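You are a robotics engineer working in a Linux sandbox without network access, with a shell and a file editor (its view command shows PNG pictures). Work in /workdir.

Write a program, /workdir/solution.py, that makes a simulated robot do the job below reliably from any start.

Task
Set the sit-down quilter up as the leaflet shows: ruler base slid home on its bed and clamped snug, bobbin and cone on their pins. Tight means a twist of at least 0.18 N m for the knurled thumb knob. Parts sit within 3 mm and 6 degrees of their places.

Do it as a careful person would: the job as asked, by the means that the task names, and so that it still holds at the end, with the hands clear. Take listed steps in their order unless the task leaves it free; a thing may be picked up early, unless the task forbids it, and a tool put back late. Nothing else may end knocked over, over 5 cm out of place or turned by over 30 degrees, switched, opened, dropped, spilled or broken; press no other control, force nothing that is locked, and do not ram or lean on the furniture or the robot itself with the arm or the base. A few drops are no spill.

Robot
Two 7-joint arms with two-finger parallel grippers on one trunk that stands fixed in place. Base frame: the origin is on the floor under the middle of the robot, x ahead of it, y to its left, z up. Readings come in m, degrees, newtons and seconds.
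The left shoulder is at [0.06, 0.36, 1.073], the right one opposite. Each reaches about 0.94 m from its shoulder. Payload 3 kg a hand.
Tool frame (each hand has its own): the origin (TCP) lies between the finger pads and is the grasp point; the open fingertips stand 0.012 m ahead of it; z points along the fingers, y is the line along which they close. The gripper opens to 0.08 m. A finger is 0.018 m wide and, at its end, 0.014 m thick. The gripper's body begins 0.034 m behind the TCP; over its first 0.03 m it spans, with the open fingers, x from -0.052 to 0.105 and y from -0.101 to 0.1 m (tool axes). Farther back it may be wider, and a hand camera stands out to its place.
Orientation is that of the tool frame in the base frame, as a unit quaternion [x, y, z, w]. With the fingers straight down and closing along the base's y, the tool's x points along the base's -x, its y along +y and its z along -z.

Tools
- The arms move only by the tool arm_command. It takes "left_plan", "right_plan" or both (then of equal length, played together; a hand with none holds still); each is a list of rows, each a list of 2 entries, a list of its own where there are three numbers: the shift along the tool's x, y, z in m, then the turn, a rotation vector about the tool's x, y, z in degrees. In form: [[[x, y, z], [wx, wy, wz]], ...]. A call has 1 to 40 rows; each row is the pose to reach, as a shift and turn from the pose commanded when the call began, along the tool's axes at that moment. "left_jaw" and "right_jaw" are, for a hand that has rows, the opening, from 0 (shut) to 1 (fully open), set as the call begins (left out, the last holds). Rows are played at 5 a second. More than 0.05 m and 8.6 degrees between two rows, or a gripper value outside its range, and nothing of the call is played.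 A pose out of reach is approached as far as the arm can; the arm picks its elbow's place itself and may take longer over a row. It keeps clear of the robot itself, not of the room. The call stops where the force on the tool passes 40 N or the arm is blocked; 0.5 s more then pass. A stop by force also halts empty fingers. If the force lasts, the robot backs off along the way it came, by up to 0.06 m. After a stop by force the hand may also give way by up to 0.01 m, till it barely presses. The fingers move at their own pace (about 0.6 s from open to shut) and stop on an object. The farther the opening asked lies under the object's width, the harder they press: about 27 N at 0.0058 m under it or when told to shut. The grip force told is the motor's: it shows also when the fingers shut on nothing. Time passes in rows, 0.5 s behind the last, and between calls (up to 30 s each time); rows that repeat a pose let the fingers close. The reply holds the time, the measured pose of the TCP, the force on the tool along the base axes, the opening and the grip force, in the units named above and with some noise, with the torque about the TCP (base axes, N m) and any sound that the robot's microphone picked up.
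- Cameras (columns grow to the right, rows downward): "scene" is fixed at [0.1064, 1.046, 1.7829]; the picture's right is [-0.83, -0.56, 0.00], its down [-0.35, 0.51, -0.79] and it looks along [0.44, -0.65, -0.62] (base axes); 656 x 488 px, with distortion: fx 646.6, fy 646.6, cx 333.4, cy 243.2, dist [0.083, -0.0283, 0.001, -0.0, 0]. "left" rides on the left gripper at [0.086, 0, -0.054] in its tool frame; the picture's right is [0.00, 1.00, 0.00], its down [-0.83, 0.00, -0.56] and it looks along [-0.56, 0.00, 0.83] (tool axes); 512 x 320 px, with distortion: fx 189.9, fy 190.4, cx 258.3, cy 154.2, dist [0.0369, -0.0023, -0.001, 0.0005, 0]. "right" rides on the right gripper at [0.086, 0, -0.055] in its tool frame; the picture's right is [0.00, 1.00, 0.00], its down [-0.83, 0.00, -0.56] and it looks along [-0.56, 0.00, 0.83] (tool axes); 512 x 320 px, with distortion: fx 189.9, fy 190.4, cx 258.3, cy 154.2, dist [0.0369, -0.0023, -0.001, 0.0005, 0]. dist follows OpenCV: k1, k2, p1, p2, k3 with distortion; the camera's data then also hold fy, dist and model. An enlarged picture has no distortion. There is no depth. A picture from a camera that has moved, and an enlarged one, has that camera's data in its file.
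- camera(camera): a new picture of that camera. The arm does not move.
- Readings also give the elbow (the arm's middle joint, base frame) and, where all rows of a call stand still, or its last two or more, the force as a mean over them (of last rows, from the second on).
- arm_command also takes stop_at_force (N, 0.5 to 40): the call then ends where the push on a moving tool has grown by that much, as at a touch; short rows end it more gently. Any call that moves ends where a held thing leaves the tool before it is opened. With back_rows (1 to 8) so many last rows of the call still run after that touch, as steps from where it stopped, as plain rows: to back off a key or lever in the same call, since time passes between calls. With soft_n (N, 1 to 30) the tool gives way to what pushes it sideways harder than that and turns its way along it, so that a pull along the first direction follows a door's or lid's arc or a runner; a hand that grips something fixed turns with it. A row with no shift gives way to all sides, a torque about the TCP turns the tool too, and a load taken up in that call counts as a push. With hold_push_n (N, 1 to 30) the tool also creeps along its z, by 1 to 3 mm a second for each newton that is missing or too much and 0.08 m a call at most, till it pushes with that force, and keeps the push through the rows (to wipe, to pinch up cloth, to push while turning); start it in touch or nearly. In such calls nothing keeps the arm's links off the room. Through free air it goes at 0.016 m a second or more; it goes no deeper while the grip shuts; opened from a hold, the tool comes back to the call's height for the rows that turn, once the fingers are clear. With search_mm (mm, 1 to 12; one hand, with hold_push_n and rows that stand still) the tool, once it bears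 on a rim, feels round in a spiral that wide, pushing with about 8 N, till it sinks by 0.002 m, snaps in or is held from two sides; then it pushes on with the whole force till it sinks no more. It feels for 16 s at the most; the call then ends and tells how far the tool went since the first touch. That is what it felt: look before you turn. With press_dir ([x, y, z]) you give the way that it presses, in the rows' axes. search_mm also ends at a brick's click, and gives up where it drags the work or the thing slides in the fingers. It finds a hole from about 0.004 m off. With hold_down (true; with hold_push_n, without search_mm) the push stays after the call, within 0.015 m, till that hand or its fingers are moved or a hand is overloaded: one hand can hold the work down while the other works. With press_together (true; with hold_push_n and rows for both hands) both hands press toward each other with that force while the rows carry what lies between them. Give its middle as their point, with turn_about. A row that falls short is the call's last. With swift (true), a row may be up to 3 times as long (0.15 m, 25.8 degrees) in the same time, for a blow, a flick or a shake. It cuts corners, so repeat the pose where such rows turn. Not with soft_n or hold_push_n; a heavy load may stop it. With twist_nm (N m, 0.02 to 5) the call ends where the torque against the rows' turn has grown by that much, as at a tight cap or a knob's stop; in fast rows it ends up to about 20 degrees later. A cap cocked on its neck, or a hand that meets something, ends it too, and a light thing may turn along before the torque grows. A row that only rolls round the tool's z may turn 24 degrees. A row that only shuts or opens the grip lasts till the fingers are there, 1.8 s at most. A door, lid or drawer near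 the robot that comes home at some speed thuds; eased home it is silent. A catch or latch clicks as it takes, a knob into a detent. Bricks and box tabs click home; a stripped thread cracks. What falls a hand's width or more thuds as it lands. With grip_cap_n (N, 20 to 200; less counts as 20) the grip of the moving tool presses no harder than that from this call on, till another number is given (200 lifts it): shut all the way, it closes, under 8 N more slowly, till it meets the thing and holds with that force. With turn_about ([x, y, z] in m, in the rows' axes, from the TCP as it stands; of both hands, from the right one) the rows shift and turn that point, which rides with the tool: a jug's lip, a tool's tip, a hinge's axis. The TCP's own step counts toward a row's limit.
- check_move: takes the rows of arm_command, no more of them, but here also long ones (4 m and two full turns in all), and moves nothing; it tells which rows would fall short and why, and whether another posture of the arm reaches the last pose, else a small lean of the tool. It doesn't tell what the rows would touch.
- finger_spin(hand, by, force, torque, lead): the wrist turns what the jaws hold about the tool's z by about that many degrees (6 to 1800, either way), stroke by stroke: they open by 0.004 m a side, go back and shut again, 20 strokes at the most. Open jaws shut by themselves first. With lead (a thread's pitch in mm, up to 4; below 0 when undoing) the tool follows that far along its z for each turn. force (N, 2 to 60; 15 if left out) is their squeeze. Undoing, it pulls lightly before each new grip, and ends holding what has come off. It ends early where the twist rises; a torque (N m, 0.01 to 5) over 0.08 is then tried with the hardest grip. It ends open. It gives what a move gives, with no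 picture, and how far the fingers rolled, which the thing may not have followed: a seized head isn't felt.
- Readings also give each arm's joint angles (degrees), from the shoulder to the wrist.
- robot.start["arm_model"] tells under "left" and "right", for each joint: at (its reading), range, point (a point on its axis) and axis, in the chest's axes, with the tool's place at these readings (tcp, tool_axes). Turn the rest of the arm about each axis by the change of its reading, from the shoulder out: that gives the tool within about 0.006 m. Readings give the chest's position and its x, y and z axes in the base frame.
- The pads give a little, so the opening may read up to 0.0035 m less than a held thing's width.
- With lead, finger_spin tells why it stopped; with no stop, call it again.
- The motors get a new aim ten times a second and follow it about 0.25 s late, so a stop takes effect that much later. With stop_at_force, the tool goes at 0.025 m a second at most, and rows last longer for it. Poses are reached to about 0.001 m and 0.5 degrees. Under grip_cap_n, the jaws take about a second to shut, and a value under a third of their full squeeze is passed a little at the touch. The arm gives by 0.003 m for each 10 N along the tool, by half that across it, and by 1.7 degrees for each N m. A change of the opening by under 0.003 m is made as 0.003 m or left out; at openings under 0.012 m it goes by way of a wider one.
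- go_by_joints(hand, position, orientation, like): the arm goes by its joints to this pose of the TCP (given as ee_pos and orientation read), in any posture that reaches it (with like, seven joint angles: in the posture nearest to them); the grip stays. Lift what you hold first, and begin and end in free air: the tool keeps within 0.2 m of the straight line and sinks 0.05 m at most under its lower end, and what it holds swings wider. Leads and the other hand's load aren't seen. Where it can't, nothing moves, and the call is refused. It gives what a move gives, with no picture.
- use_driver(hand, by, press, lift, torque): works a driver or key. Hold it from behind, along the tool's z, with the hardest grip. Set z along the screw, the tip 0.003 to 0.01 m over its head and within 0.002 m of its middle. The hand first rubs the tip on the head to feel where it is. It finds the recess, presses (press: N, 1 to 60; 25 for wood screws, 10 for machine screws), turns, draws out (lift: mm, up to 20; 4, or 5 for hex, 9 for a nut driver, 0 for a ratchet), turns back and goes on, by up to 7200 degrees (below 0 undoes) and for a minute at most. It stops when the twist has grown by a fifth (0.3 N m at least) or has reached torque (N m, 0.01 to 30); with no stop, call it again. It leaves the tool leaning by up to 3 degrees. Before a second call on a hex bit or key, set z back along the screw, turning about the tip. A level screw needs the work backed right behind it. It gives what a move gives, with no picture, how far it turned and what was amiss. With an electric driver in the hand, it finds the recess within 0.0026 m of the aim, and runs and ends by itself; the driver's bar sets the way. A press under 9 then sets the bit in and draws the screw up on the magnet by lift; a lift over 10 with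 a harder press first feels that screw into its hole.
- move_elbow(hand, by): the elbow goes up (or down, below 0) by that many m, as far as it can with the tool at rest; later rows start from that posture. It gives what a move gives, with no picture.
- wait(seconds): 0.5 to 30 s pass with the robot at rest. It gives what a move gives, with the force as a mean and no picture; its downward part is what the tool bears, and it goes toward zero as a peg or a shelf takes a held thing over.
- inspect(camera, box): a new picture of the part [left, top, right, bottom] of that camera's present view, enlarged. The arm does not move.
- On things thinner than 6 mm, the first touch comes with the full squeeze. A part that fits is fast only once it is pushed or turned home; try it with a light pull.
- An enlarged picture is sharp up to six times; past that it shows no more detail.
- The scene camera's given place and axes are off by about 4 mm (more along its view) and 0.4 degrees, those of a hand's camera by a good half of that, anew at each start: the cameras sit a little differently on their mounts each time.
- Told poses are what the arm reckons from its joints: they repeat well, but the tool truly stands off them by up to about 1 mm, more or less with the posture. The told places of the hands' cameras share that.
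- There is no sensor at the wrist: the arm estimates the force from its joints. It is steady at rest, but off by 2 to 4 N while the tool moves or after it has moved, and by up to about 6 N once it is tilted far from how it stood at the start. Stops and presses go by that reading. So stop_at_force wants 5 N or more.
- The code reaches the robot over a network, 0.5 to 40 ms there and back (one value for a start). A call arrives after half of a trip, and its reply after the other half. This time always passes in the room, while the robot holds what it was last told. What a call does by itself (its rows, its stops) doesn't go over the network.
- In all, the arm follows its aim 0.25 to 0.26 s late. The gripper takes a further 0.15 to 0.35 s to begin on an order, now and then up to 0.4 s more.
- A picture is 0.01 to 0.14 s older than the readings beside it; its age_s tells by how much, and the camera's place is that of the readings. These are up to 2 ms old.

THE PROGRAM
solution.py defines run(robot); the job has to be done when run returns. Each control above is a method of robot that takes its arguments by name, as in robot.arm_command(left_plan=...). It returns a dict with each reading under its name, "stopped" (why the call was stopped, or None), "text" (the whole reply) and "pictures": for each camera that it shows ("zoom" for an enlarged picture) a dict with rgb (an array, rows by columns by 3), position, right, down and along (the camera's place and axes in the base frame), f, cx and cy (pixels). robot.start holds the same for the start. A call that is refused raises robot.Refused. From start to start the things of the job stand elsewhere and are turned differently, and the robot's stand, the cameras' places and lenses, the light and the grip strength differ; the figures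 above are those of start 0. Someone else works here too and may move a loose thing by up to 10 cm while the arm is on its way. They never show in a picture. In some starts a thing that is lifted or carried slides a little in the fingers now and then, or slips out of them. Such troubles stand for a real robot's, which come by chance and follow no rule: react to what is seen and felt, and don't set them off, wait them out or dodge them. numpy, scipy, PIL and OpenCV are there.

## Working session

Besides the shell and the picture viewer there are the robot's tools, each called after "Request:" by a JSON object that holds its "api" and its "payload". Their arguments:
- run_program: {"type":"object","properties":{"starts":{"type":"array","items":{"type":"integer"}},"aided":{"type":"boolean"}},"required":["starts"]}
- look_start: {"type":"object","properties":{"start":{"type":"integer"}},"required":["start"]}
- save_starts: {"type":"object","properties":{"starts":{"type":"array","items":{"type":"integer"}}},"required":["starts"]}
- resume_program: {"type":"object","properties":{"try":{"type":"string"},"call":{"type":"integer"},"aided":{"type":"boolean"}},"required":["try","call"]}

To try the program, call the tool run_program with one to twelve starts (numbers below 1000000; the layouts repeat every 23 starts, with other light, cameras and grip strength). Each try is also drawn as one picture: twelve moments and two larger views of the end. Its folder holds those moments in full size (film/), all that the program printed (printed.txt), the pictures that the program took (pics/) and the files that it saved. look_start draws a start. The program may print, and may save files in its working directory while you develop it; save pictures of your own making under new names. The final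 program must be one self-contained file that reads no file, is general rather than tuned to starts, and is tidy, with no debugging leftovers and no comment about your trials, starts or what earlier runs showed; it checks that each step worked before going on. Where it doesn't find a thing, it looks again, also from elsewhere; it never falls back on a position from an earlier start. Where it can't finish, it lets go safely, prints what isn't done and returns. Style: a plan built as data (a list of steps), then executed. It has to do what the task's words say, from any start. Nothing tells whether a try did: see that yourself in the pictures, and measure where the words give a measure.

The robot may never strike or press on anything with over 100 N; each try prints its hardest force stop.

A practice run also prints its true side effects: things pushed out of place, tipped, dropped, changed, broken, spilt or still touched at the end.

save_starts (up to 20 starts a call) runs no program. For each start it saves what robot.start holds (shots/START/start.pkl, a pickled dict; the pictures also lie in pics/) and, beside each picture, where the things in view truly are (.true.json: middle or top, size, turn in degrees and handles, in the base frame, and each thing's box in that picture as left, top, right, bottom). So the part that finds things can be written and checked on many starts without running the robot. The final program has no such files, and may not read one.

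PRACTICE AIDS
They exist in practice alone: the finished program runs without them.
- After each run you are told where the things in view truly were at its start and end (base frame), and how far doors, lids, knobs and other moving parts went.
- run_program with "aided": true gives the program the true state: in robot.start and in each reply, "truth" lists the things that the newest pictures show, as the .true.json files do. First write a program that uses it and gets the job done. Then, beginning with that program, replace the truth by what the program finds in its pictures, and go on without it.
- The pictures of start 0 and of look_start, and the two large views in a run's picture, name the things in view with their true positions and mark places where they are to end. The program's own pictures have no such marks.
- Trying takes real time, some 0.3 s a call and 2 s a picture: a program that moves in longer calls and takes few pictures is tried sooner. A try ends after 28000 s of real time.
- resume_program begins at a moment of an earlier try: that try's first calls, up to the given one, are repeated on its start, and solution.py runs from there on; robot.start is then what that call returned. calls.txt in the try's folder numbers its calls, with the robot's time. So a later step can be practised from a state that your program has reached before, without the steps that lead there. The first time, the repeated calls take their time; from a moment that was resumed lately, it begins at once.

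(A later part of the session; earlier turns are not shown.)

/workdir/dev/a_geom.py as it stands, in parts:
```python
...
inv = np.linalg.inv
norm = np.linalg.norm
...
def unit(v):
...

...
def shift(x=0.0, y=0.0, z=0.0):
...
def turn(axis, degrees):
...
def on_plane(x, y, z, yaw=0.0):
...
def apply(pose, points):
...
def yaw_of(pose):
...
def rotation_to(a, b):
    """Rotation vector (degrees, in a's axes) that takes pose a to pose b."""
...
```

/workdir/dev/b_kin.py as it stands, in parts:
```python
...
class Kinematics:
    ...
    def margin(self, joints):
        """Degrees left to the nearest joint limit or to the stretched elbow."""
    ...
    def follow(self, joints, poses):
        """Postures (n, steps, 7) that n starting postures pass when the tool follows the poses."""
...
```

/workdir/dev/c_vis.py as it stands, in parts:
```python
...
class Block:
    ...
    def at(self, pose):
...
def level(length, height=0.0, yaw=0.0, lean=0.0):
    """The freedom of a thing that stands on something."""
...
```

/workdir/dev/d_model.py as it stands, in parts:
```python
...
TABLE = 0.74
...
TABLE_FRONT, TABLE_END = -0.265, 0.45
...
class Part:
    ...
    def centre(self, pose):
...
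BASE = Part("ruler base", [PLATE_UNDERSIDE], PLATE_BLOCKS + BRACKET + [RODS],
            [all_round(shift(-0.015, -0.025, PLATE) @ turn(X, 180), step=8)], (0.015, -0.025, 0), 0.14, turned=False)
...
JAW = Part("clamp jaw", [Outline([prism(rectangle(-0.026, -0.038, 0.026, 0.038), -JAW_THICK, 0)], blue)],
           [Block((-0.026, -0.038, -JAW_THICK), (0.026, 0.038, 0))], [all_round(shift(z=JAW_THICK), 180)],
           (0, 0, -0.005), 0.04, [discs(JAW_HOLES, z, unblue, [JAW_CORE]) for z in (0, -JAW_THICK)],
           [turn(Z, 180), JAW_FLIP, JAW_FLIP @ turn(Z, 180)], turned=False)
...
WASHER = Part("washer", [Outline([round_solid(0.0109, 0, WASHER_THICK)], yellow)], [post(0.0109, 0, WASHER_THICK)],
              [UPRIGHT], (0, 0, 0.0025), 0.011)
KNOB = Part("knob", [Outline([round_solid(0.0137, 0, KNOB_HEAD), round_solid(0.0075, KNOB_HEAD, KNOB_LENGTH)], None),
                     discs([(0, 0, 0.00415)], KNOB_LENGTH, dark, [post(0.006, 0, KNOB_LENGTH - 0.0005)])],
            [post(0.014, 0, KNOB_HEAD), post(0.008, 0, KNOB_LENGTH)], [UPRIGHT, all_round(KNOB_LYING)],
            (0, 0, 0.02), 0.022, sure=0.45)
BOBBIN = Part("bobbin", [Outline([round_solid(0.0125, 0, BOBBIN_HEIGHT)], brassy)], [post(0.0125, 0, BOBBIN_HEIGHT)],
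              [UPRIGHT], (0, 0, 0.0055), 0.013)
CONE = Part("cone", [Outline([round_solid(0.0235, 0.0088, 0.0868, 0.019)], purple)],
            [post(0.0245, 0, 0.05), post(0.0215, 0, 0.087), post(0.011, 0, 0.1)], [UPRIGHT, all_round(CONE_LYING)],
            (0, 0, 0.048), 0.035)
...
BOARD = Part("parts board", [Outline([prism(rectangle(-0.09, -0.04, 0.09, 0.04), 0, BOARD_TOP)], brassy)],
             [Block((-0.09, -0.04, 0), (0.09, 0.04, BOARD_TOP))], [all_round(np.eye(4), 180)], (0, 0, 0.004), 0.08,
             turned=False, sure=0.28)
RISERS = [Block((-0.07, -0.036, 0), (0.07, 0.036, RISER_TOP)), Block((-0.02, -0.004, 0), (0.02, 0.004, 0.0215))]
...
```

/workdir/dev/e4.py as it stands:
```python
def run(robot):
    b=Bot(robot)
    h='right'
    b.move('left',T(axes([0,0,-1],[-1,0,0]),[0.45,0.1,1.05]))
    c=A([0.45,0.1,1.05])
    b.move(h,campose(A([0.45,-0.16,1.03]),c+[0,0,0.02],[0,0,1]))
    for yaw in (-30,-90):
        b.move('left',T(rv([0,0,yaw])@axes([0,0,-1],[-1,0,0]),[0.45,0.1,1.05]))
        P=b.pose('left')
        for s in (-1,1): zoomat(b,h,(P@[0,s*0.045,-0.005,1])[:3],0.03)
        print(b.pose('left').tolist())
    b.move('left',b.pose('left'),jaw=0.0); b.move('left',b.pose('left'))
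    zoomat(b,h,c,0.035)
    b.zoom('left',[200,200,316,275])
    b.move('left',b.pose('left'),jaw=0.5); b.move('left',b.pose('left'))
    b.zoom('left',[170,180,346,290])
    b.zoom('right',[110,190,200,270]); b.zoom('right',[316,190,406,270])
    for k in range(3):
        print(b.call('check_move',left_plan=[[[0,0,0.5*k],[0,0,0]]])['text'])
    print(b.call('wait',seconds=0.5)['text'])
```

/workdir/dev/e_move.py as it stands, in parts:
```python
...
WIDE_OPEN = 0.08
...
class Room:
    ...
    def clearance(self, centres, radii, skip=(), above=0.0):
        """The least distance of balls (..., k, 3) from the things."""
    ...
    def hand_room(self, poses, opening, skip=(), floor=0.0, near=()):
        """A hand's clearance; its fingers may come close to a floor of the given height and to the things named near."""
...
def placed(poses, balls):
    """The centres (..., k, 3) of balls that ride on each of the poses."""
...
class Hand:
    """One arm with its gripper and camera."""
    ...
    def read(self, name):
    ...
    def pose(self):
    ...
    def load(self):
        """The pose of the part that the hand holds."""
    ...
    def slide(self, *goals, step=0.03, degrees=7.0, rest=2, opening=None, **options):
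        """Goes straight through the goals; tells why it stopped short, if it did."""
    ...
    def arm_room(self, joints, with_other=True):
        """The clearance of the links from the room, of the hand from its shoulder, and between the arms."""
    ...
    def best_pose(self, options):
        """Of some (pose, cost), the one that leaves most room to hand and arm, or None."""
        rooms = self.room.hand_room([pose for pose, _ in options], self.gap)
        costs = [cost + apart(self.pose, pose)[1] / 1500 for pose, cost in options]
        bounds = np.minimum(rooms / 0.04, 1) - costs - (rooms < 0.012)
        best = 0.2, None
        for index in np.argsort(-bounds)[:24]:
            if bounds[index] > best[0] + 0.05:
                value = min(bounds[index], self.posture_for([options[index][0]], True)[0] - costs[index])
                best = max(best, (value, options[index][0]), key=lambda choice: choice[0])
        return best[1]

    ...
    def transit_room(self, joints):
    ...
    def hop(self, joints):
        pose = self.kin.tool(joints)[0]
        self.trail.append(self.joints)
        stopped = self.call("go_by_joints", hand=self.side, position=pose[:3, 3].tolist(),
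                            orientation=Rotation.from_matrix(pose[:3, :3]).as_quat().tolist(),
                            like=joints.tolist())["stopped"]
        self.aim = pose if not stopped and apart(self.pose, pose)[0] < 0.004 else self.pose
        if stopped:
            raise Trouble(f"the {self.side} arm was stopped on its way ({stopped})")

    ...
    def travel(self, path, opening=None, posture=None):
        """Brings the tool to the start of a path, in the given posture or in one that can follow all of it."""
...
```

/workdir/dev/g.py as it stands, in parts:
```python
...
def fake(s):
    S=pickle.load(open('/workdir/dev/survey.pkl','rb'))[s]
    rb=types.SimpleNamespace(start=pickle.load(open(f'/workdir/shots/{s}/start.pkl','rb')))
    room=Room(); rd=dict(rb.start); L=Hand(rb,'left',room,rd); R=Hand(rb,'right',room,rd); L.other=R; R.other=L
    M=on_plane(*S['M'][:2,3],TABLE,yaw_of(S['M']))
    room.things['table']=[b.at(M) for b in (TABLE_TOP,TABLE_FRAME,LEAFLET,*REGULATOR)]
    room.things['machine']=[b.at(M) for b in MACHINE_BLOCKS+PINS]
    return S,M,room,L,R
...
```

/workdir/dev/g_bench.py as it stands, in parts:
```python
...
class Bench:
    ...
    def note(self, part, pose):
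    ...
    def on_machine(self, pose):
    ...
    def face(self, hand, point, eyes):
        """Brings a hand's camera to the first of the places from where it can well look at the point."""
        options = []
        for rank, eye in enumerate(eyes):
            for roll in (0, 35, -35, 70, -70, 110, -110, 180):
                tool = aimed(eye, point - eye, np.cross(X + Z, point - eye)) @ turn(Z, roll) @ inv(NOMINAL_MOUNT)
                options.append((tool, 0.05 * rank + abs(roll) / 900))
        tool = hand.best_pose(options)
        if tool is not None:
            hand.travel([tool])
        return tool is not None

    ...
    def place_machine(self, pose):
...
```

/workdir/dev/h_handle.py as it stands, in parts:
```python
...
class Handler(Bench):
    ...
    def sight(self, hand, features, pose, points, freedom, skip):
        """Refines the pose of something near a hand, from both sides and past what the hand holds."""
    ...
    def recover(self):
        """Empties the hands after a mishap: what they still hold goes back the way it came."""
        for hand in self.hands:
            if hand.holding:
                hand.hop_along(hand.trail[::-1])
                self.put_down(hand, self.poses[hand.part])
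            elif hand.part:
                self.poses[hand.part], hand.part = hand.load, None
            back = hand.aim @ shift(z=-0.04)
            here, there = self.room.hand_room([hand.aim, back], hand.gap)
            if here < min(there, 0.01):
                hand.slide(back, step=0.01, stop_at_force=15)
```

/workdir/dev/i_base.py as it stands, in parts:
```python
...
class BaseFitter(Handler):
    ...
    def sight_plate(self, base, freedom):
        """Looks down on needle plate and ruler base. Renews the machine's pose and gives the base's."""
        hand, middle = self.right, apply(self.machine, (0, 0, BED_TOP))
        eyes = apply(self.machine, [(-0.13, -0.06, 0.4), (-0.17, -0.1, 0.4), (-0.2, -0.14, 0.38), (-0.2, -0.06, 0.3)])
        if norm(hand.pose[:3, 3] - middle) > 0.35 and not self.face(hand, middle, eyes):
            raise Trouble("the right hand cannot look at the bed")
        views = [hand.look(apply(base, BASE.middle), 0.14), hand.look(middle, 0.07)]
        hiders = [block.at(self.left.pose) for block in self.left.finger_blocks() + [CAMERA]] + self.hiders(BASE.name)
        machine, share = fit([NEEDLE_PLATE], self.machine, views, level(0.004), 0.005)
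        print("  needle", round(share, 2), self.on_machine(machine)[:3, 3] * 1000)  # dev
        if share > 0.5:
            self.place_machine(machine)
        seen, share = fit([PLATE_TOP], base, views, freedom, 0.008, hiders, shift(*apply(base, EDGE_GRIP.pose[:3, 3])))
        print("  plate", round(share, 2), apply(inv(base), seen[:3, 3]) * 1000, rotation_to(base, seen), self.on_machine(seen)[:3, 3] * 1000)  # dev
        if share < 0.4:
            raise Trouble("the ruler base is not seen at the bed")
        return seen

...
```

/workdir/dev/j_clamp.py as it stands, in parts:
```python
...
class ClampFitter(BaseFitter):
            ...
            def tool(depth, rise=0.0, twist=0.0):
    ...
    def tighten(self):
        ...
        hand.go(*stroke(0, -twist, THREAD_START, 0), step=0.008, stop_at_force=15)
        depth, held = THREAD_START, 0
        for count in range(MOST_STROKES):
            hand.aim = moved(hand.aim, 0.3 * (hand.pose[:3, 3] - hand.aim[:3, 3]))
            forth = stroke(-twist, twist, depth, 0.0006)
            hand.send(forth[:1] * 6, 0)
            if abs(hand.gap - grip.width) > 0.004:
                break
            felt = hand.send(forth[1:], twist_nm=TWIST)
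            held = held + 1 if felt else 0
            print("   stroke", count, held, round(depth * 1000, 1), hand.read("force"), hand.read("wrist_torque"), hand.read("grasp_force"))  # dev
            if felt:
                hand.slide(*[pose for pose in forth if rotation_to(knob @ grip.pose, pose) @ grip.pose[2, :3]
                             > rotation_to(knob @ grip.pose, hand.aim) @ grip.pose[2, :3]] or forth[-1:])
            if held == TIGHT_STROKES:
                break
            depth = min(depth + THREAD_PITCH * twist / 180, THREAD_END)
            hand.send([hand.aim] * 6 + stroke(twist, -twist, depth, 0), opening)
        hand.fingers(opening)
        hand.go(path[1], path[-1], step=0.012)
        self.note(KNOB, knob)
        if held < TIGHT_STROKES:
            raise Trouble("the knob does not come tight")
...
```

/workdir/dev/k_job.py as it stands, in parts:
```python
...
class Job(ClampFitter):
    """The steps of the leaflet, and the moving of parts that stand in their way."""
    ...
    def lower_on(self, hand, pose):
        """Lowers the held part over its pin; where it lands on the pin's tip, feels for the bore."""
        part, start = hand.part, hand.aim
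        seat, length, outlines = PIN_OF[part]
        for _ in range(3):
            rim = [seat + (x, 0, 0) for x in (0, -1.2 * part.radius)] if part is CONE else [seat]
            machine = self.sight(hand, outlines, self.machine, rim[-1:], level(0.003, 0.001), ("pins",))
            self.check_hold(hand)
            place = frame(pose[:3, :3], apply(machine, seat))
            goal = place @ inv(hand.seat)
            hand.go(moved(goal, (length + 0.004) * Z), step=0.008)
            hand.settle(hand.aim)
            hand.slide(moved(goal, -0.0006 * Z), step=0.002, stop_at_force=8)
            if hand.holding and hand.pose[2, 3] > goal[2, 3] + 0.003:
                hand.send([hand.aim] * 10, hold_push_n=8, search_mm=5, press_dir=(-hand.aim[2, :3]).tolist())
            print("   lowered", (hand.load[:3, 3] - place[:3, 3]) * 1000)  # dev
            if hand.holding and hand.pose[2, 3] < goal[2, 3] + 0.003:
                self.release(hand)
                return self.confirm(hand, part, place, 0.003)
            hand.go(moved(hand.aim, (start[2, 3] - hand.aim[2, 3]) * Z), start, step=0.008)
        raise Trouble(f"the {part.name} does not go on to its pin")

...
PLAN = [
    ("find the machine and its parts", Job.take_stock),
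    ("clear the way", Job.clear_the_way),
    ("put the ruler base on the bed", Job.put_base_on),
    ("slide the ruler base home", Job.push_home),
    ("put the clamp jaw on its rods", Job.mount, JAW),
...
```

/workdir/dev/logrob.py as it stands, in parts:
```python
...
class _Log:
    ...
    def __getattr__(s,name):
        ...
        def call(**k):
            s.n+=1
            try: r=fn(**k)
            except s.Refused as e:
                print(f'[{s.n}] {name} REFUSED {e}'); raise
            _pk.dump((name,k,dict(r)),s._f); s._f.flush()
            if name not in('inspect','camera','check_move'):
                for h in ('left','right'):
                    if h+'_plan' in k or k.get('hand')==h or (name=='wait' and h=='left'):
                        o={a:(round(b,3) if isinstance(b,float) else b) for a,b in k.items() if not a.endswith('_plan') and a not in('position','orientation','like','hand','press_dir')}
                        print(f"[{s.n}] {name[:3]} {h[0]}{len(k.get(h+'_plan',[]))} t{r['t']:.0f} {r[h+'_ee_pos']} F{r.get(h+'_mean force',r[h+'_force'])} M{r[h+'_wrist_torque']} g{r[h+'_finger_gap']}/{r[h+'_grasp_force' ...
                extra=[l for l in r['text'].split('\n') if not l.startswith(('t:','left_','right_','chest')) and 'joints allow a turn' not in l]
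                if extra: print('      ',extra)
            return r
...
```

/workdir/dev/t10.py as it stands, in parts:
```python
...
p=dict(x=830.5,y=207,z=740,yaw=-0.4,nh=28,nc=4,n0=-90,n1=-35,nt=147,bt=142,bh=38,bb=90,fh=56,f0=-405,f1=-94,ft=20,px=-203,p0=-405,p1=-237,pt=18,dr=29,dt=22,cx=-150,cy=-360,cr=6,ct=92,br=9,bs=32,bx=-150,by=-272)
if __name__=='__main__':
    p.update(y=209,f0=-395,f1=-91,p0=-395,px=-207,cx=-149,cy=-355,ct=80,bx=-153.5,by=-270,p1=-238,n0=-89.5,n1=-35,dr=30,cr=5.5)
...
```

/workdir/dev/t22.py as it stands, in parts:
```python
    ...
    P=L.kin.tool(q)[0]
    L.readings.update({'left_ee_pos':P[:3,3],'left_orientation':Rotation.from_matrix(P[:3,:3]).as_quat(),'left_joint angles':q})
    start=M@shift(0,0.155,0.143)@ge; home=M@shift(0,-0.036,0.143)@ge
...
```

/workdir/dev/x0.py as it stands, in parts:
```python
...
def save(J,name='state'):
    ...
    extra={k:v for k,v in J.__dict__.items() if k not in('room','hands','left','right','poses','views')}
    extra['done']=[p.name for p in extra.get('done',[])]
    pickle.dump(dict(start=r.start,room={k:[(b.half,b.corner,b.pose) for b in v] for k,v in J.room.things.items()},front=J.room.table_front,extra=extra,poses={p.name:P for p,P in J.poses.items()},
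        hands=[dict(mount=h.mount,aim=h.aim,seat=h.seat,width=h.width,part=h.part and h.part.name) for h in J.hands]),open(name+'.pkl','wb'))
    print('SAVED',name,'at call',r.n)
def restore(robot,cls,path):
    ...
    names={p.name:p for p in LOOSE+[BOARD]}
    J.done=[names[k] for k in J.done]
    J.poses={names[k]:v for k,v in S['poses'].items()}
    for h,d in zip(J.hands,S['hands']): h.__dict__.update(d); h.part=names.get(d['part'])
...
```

```bash
cd /workdir/dev; cat > sub.py <<'E'
def sub(f,a,b):
    s=open(f).read(); assert s.count(a)==1,(f,s.count(a),a); open(f,'w').write(s.replace(a,b))
E
python3 - <<'P'
from sub import sub
sub('j_clamp.py','''                hand.slide(*[pose for pose in forth if rotation_to(knob @ grip.pose, pose) @ grip.pose[2, :3]
                             > rotation_to(knob @ grip.pose, hand.aim) @ grip.pose[2, :3]] or forth[-1:])
''','''                hand.slide(forth[-1], degrees=5)
''')
sub('h_handle.py','''                self.poses[hand.part], hand.part = hand.load, None
''','''                self.poses[hand.part] = shift(*hand.part.centre(hand.load)[:2], TABLE) @ hand.part.stances[0][0]
                hand.part = None
''')
sub('g_bench.py','''            hand.travel([tool])
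''','''            hand.travel([tool], WIDE_OPEN)
''')
sub('e_move.py','''for pose, _ in options], self.gap)''','''for pose, _ in options], WIDE_OPEN)''')
sub('e_move.py','''        self.trail.append(self.joints)
''','''        self.trail += [self.joints, joints]
''')
sub('i_base.py','''if norm(hand.pose[:3, 3] - middle) > 0.35 and not self.face''','''if not self.face''')
sub('k_job.py','''            rim = [seat + (x, 0, 0) for x in (0, -1.2 * part.radius)] if part is CONE else [seat]
            machine = self.sight(hand, outlines, self.machine, rim[-1:], level(0.003, 0.001), ("pins",))
''','''            machine = self.sight(hand, outlines, self.machine, [seat, seat + length * Z], level(0.003, 0.001), ("pins",))
''')
sub('x0.py',"    extra['done']=[p.name for p in extra.get('done',[])]\n","")
sub('x0.py',"    J.done=[names[k] for k in J.done]\n","")
sub('x0.py',"seat=h.seat,","seat=h.seat,trail=h.trail[-40:],")
P
cat > sim.py <<'E'
"""offline kinematic dry run: python3 sim.py 0 1 r5 ..."""
exec(open('/workdir/dev/g.py').read())
import time,io,contextlib,traceback
SURVEY=pickle.load(open('/workdir/dev/survey.pkl','rb'))
class Fake:
    class Refused(Exception): pass
    def __init__(s,start): s.start=start; s.r=dict(start); s.n=0; s.width={}; s.cmd={}; s.worst=[]; s.hops=0; s.long=0
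    def put(s,h,q,gap=None):
        P=s.J.__dict__[h].kin.tool(q)[0]
        s.r.update({h+'_ee_pos':P[:3,3],h+'_orientation':Rotation.from_matrix(P[:3,:3]).as_quat(),h+'_joint angles':q,h+'_mean force':[0,0,0]})
    def arm_command(s,**k):
        s.n+=1; h='left' if 'left_plan' in k else 'right'; H=s.J.__dict__[h]; A=H.aim
        poses=[A@shift(*r[0])@turn(r[1],1) for r in k[h+'_plan']]
        q=H.kin.follow(H.joints,poses+poses[-1:])[0]
        if H.kin.margin(q).min()<0: s.worst.append(('LIMIT',s.step,round(H.kin.margin(q).min(),1)))
        s.put(h,q[-1])
        if h+'_jaw' in k: s.r[h+'_finger_gap']=k[h+'_jaw']*0.08 or s.width[h]
        return dict(s.r,stopped='twist' if 'twist_nm' in k else None)
    def go_by_joints(s,hand,like,**k):
        s.n+=1; H=s.J.__dict__[hand]; q=np.linspace(H.joints,like,12); s.hops+=1
        if H.part:
            T=H.kin.tool(q); s.long=max(s.long,placed(T@H.seat,H.part.corners)[...,2].min(1).max()-TABLE)
        room=H.transit_room(q) if not H.part else np.minimum(np.minimum(H.arm_room(q),H.room.hand_room(T,H.gap)),H.room.clearance(placed(T@H.seat,H.part.corners),0))
        if room.min()<0.003: s.worst.append(('NEAR',s.step,H.part and H.part.name,round(room.min()*1000)))
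        s.put(hand,np.array(like)); return dict(s.r,stopped=None)
class Dry(Job):
    def close_in(s,hand,part,grip,lead): return True
    def check_hold(s,hand): pass
    def confirm(s,*a): pass
    def look_again(s,*a): pass
    def find(s,part): s.note(part,s.poses[part])
    def grasp(s,hand,part,grip): hand.robot.width[hand.side]=grip.width; hand.robot.picks.append(part.name[-4:]+hand.side[0].upper()); return Job.grasp(s,hand,part,grip)
Hand.look=lambda *a: types.SimpleNamespace(hiders=[])
def fit(f,pose,*a,**k): return pose,1.0
def layout(key):
    rnd=key.startswith('r'); rng=np.random.default_rng(int(key.lstrip('r'))); s=int(key.lstrip('r'))%12
    S=SURVEY[s]; T=S['T']; M=on_plane(*S['M'][:2,3],TABLE,yaw_of(S['M']))
    c=lambda k:np.array(T[k]['centre']); jy=T['jaw']['yaw']
    P={BASE:shift(*c('base')[:2],TABLE)@turn(Z,T['base']['yaw']-90)@BASE.stances[0][0],JAW:on_plane(*c('jaw')[:2],TABLE+0.026,jy),WASHER:shift(*c('washer')[:2],TABLE+0.016),
       KNOB:shift(*c('knob')[:2],TABLE+0.008),BOBBIN:shift(*c('bobbin')[:2],TABLE),CONE:shift(*c('cone')[:2],TABLE),BOARD:on_plane(*(c('knob')[:2]+0.0685*unit(c('jaw')[:2]-c('knob')[:2])),TABLE,jy)}
    if rnd:
        M2=on_plane(rng.choice([.78,.78,.83,.88]),rng.choice([0,.056,.107,.157,.208,.26,.309]),TABLE)
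        P={k:M2@inv(M)@v for k,v in P.items()}; M=M2
    return s,M,P,(rng if rnd else None)
def make(key):
    s,M,P,rng=layout(key)
    R=Fake(pickle.load(open(f'/workdir/shots/{s}/start.pkl','rb'))); J=Dry(R); R.J=J; R.picks=[]
    J.place_machine(M); J.table_front=TABLE_FRONT; J.room.table_front=M[0,3]+TABLE_FRONT
    for p in (CONE,BOBBIN) if rng else (): del P[p]
    for p,v in P.items(): J.note(p,v)
    J.room.things['risers']=[b.at(P[BOARD]) for b in RISERS]
    for p in (CONE,BOBBIN) if rng else ():
        while True:
            x=apply(M,(rng.uniform(-.235,.1),rng.uniform(-.56,.1 if p is BOBBIN else -.13),0))
            if J.room.clearance(x[None,None]+np.array([0.01,0.1 if p is BOBBIN else 0.25,0.1])[:,None]*Z,0,('table',))[0]>p.radius+0.015: break
        J.note(p,shift(*x))
    for h in J.hands: R.put(h.side,h.joints)
    return R,J
if __name__=='__main__':
  for key in sys.argv[1:]:
    R,J=make(key); t=time.time(); out=io.StringIO(); res='ok'
    where='M(%.2f,%.2f) '%tuple(J.machine[:2,3])+' '.join('%s(%d,%d)'%(p.name[:3],*J.on_machine(J.poses[p])[:2,3]*1000) for p in (BOBBIN,CONE))
    with contextlib.redirect_stdout(out):
        for n,(name,*step) in enumerate(PLAN):
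            if n==0: continue
            R.step=n; print('STEP',name)
            try: step[0](J,*step[1:])
            except Trouble as e: res=f'FAIL {n} {e}'; break
            except Exception: res=traceback.format_exc(); break
    open(f'/tmp/sim_{key}.txt','w').write(out.getvalue())
    print(key,where,res,'%ds'%(time.time()-t),'calls',R.n,'high %.2f'%R.long,' '.join(R.picks),R.worst[:4] or '',flush=True)
E
export OMP_NUM_THREADS=1; (timeout 550 python3 sim.py 0 1 2 3 4 5 > o1.txt 2>&1 &) ; timeout 550 python3 sim.py 6 7 8 9 10 11 > o2.txt 2>&1; sleep 5; cat o1.txt o2.txt
```

```text
0 M(0.83,0.21) bob(-212,-188) con(-147,-445) Traceback (most recent call last):
  File "/workdir/dev/sim.py", line 67, in <module>
    try: step[0](J,*step[1:])
         ~~~~~~~^^^^^^^^^^^^^
  File "<string>", line 1862, in clear_the_way
  File "<string>", line 1850, in make_handy
  File "<string>", line 1836, in free_spots
TypeError: can't multiply sequence by non-int of type 'numpy.bool'
 0s calls 0 high 0.00  
1 M(0.78,0.11) bob(-228,-199) con(-133,-458) Traceback (most recent call last):
  File "/workdir/dev/sim.py", line 67, in <module>
    try: step[0](J,*step[1:])
         ~~~~~~~^^^^^^^^^^^^^
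  File "<string>", line 1862, in clear_the_way
  File "<string>", line 1850, in make_handy
  File "<string>", line 1836, in free_spots
TypeError: can't multiply sequence by non-int of type 'numpy.bool'
 0s calls 0 high 0.00  
2 M(0.78,0.11) bob(-56,93) con(27,-556) Traceback (most recent call last):
  File "/workdir/dev/sim.py", line 67, in <module>
    try: step[0](J,*step[1:])
         ~~~~~~~^^^^^^^^^^^^^
  File "<string>", line 1862, in clear_the_way
  File "<string>", line 1850, in make_handy
  File "<string>", line 1836, in free_spots
TypeError: can't multiply sequence by non-int of type 'numpy.bool'
 0s calls 0 high 0.00  
3 M(0.78,0.11) bob(73,-53) con(-163,-187) Traceback (most recent call last):
  File "/workdir/dev/sim.py", line 67, in <module>
    try: step[0](J,*step[1:])
         ~~~~~~~^^^^^^^^^^^^^
  File "<string>", line 1862, in clear_the_way
  File "<string>", line 1850, in make_handy
  File "<string>", line 1836, in free_spots
TypeError: can't multiply sequence by non-int of type 'numpy.bool'
 0s calls 0 high 0.00  
4 M(0.78,0.11) bob(-48,97) con(-193,-497) Traceback (most recent call last):
  File "/workdir/dev/sim.py", line 67, in <module>
    try: step[0](J,*step[1:])
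         ~~~~~~~^^^^^^^^^^^^^
  File "<string>", line 1862, in clear_the_way
  File "<string>", line 1850, in make_handy
  File "<string>", line 1836, in free_spots
TypeError: can't multiply sequence by non-int of type 'numpy.bool'
 0s calls 0 high 0.00  
5 M(0.78,0.31) bob(-186,-188) con(59,-460) Traceback (most recent call last):
  File "/workdir/dev/sim.py", line 67, in <module>
    try: step[0](J,*step[1:])
         ~~~~~~~^^^^^^^^^^^^^
  File "<string>", line 1862, in clear_the_way
  File "<string>", line 1850, in make_handy
  File "<string>", line 1836, in free_spots
TypeError: can't multiply sequence by non-int of type 'numpy.bool'
 0s calls 0 high 0.00  
6 M(0.78,0.11) bob(-75,-183) con(13,-493) Traceback (most recent call last):
  File "/workdir/dev/sim.py", line 67, in <module>
    try: step[0](J,*step[1:])
         ~~~~~~~^^^^^^^^^^^^^
  File "<string>", line 1862, in clear_the_way
  File "<string>", line 1850, in make_handy
  File "<string>", line 1836, in free_spots
TypeError: can't multiply sequence by non-int of type 'numpy.bool'
 0s calls 0 high 0.00  
7 M(0.78,0.11) bob(-76,-58) con(-183,-198) Traceback (most recent call last):
  File "/workdir/dev/sim.py", line 67, in <module>
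    try: step[0](J,*step[1:])
         ~~~~~~~^^^^^^^^^^^^^
  File "<string>", line 1862, in clear_the_way
  File "<string>", line 1850, in make_handy
  File "<string>", line 1836, in free_spots
TypeError: can't multiply sequence by non-int of type 'numpy.bool'
 0s calls 0 high 0.00  
8 M(0.88,0.06) bob(-93,-206) con(-91,-516) Traceback (most recent call last):
  File "/workdir/dev/sim.py", line 67, in <module>
    try: step[0](J,*step[1:])
         ~~~~~~~^^^^^^^^^^^^^
  File "<string>", line 1862, in clear_the_way
  File "<string>", line 1850, in make_handy
  File "<string>", line 1836, in free_spots
TypeError: can't multiply sequence by non-int of type 'numpy.bool'
 1s calls 0 high 0.00  
9 M(0.78,0.01) bob(-96,-110) con(-161,-146) Traceback (most recent call last):
  File "/workdir/dev/sim.py", line 67, in <module>
    try: step[0](J,*step[1:])
         ~~~~~~~^^^^^^^^^^^^^
  File "<string>", line 1862, in clear_the_way
  File "<string>", line 1850, in make_handy
  File "<string>", line 1836, in free_spots
TypeError: can't multiply sequence by non-int of type 'numpy.bool'
 0s calls 0 high 0.00  
10 M(0.78,0.16) bob(79,-376) con(-93,-197) Traceback (most recent call last):
  File "/workdir/dev/sim.py", line 67, in <module>
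    try: step[0](J,*step[1:])
         ~~~~~~~^^^^^^^^^^^^^
  File "<string>", line 1862, in clear_the_way
  File "<string>", line 1850, in make_handy
  File "<string>", line 1836, in free_spots
TypeError: can't multiply sequence by non-int of type 'numpy.bool'
 0s calls 0 high 0.00  
11 M(0.78,0.11) bob(97,40) con(-40,-477) Traceback (most recent call last):
  File "/workdir/dev/sim.py", line 67, in <module>
    try: step[0](J,*step[1:])
         ~~~~~~~^^^^^^^^^^^^^
  File "<string>", line 1862, in clear_the_way
  File "<string>", line 1850, in make_handy
  File "<string>", line 1836, in free_spots
TypeError: can't multiply sequence by non-int of type 'numpy.bool'
 0s calls 0 high 0.00  
```

```bash
cd /workdir/dev; ls; wc -l [a-z]_*.py; cat mk.sh; cat k_job.py
```

```text
a_geom.py
b_kin.py
c_vis.py
d_model.py
devlib.py
e1.py
e10.py
e11.py
e12.py
e13.py
e14.py
e15.py
e16.py
e17.py
e18.py
e19.py
e2.py
e20.py
e21.py
e3.py
e4.py
e5.py
e6.py
e7.py
e8.py
e9.py
e_move.py
f_find.py
g.py
g_bench.py
h_handle.py
i_base.py
j_clamp.py
k_job.py
last.sh
lib0.py
logrob.py
mk.sh
mont.py
o1.txt
o2.txt
old
sim.py
sub.py
survey.pkl
t1.py
t10.py
t11.py
t12.py
t13.py
t14.py
t15.py
t16.py
t2.py
t20.py
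t21.py
t22.py
t23.py
t24.py
t25.py
t26.py
t27.py
t28.py
t29.py
t3.py
t30.py
t31.py
t32.py
t33.py
t34.py
t35.py
t36.py
t37.py
t4.py
t5.py
t6.py
t7.py
t8.py
t9.py
tr.sh
x0.py
   97 a_geom.py
  125 b_kin.py
  309 c_vis.py
  123 d_model.py
  413 e_move.py
   52 f_find.py
  147 g_bench.py
  261 h_handle.py
  133 i_base.py
  135 j_clamp.py
  142 k_job.py
 1937 total
#!/bin/bash
cd /workdir/dev; cat [a-z]_*.py "$@" logrob.py > ../solution.py; python3 -m py_compile ../solution.py


# ---------------------------------------------------------------- the job

# For each pin: the seat under it, its length and its outlines.
PIN_OF = {BOBBIN: (BOBBIN_SEAT, BOBBIN_PIN_LENGTH, BOBBIN_PIN), CONE: (CONE_SEAT, CONE_PIN_LENGTH, CONE_PIN)}
# Where parts may wait (the machine's frame), and how they are set down there.
BESIDE_MACHINE = grid((-0.2, -0.02, 0.02), (-0.55, -0.45, 0.02), (0, 0, 1))
BEFORE_MACHINE = grid((-0.22, -0.12, 0.02), (-0.2, 0.02, 0.02), (0, 0, 1))
BEYOND_BED = grid((-0.17, -0.11, 0.03), (0.16, 0.33, 0.04), (0, 0, 1))
PARKED = {CONE: UPRIGHT, BOBBIN: UPRIGHT, WASHER: UPRIGHT,
          KNOB: [turn(Z, yaw) @ KNOB_LYING for yaw in (0, -35, 35, -70, 70)],
          JAW: [on_plane(0, 0, JAW_THICK, yaw) for yaw in (-90, -130, -50)]}
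WORK_SPACE = Block((-0.4, -0.3, 0.04), (0.15, 0.45, 0.3))


class Job(ClampFitter):
    """The steps of the leaflet, and the moving of parts that stand in their way."""

    def use(self, part):
        """The grips and the goal with which a part is fitted."""
        if part in FITTINGS:
            return FITTINGS[part].grips, [self.stud_goal(part)]
        seat, length, _ = PIN_OF[part]
        return CARRY_GRIPS[part], [Goal(self.machine @ shift(*seat), (length + 0.015) * Z, ("pins",))]

    def handy(self, part, pose):
        """Whether a part at this pose is out of the way and can be fitted from there once the base is on."""
        if WORK_SPACE.distance(apply(self.on_machine(pose), part.corners)).min() < 0:
            return False
        poses, things = dict(self.poses), dict(self.room.things)
        self.note(BASE, self.on_bed(HOME))
        self.note(part, pose)
        move = self.plan(part, *self.use(part))
        self.poses, self.room.things = poses, things
        return move is not None

    def free_spots(self, part):
        """Spots on the table, well apart from each other, the clearest and nearest first."""
        base_is_on = self.poses[BASE][2, 2] > 0
        points = apply(self.machine, np.vstack([BESIDE_MACHINE, BEFORE_MACHINE] + [BEYOND_BED] * base_is_on))
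        room = self.room.clearance(points[:, None] + 0.01 * Z, part.radius, (part.name, "table"))
        costs = 8 * np.maximum(0.06 - room, 0) + 0.5 * norm(points - self.poses[part][:3, 3], axis=1)
        spots = []
        for index in np.argsort(costs):
            if room[index] > 0.015 and all(norm(points[index] - spot) > 0.05 for spot in spots):
                spots.append(points[index])
        return spots

    def make_handy(self, part):
        """Moves a part, if need be, to a spot from where it can be fitted; tells whether it lies at one."""
        self.locate(part)
        if self.handy(part, self.poses[part]):
            return True
        for spot in self.free_spots(part):
            poses = [frame(self.machine[:3, :3], spot) @ rest for rest in PARKED[part]]
            goals = [Goal(pose) for pose in poses if self.handy(part, pose)]
            fetched = goals and self.fetch(part, CARRY_GRIPS[part], goals)
            if fetched:
                self.put_down(*fetched)
                return True
        return False

    def clear_the_way(self):
        """Moves the tall parts out of the work space, and others from where the base would shut them in."""
        for part in (CONE, KNOB, BOBBIN, JAW, WASHER):
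            if not self.make_handy(part) and part in (CONE, KNOB):
                raise Trouble(f"the {part.name} cannot be moved out of the way")

    def mount(self, part):
        self.locate(part)
        fetched = self.fetch(part, *self.use(part)) or self.make_handy(part) and self.fetch(part, *self.use(part))
        if not fetched:
            raise Trouble(f"no hand can bring the {part.name} to its place")
        (self.push_on if part in FITTINGS else self.lower_on)(*fetched)

    def lower_on(self, hand, pose):
        """Lowers the held part over its pin; where it lands on the pin's tip, feels for the bore."""
        part, start = hand.part, hand.aim
        seat, length, outlines = PIN_OF[part]
        for _ in range(3):
            machine = self.sight(hand, outlines, self.machine, [seat, seat + length * Z], level(0.003, 0.001), ("pins",))
            self.check_hold(hand)
            place = frame(pose[:3, :3], apply(machine, seat))
            goal = place @ inv(hand.seat)
            hand.go(moved(goal, (length + 0.004) * Z), step=0.008)
            hand.settle(hand.aim)
            hand.slide(moved(goal, -0.0006 * Z), step=0.002, stop_at_force=8)
            if hand.holding and hand.pose[2, 3] > goal[2, 3] + 0.003:
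                hand.send([hand.aim] * 10, hold_push_n=8, search_mm=5, press_dir=(-hand.aim[2, :3]).tolist())
            print("   lowered", (hand.load[:3, 3] - place[:3, 3]) * 1000)  # dev
            if hand.holding and hand.pose[2, 3] < goal[2, 3] + 0.003:
                self.release(hand)
                return self.confirm(hand, part, place, 0.003)
            hand.go(moved(hand.aim, (start[2, 3] - hand.aim[2, 3]) * Z), start, step=0.008)
        raise Trouble(f"the {part.name} does not go on to its pin")

    def stand_clear(self):
        for hand in self.hands:
            self.stand_by(hand)


PLAN = [
    ("find the machine and its parts", Job.take_stock),
    ("clear the way", Job.clear_the_way),
    ("put the ruler base on the bed", Job.put_base_on),
    ("slide the ruler base home", Job.push_home),
    ("put the clamp jaw on its rods", Job.mount, JAW),
    ("put the washer on the stud", Job.mount, WASHER),
    ("put the knob on the stud", Job.mount, KNOB),
    ("tighten the knob", Job.tighten),
    ("put the bobbin on its pin", Job.mount, BOBBIN),
    ("put the cone on its pin", Job.mount, CONE),
    ("take the hands clear", Job.stand_clear),
]
TRIES = 4


def attempt(job, action, *arguments):
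    """Carries out an action; gives what went wrong, or None."""
    try:
        action(job, *arguments)
    except Trouble as trouble:
        print("TROUBLE", trouble)  # dev
        return trouble
    return None


def run(robot):
    job = Job(robot)
    for number, (name, *step) in enumerate(PLAN):
        print("STEP", name); save(job, f"step{number}")  # dev
        for _ in range(TRIES):
            trouble = attempt(job, *step)
            if not trouble:
                break
            attempt(job, Job.recover)
        else:
            attempt(job, Job.stand_clear)
            print(f"Stopped: {trouble}. Not done: {'; '.join(name for name, *_ in PLAN[number:])}.")
            return
    print("The quilter is set up.")
```

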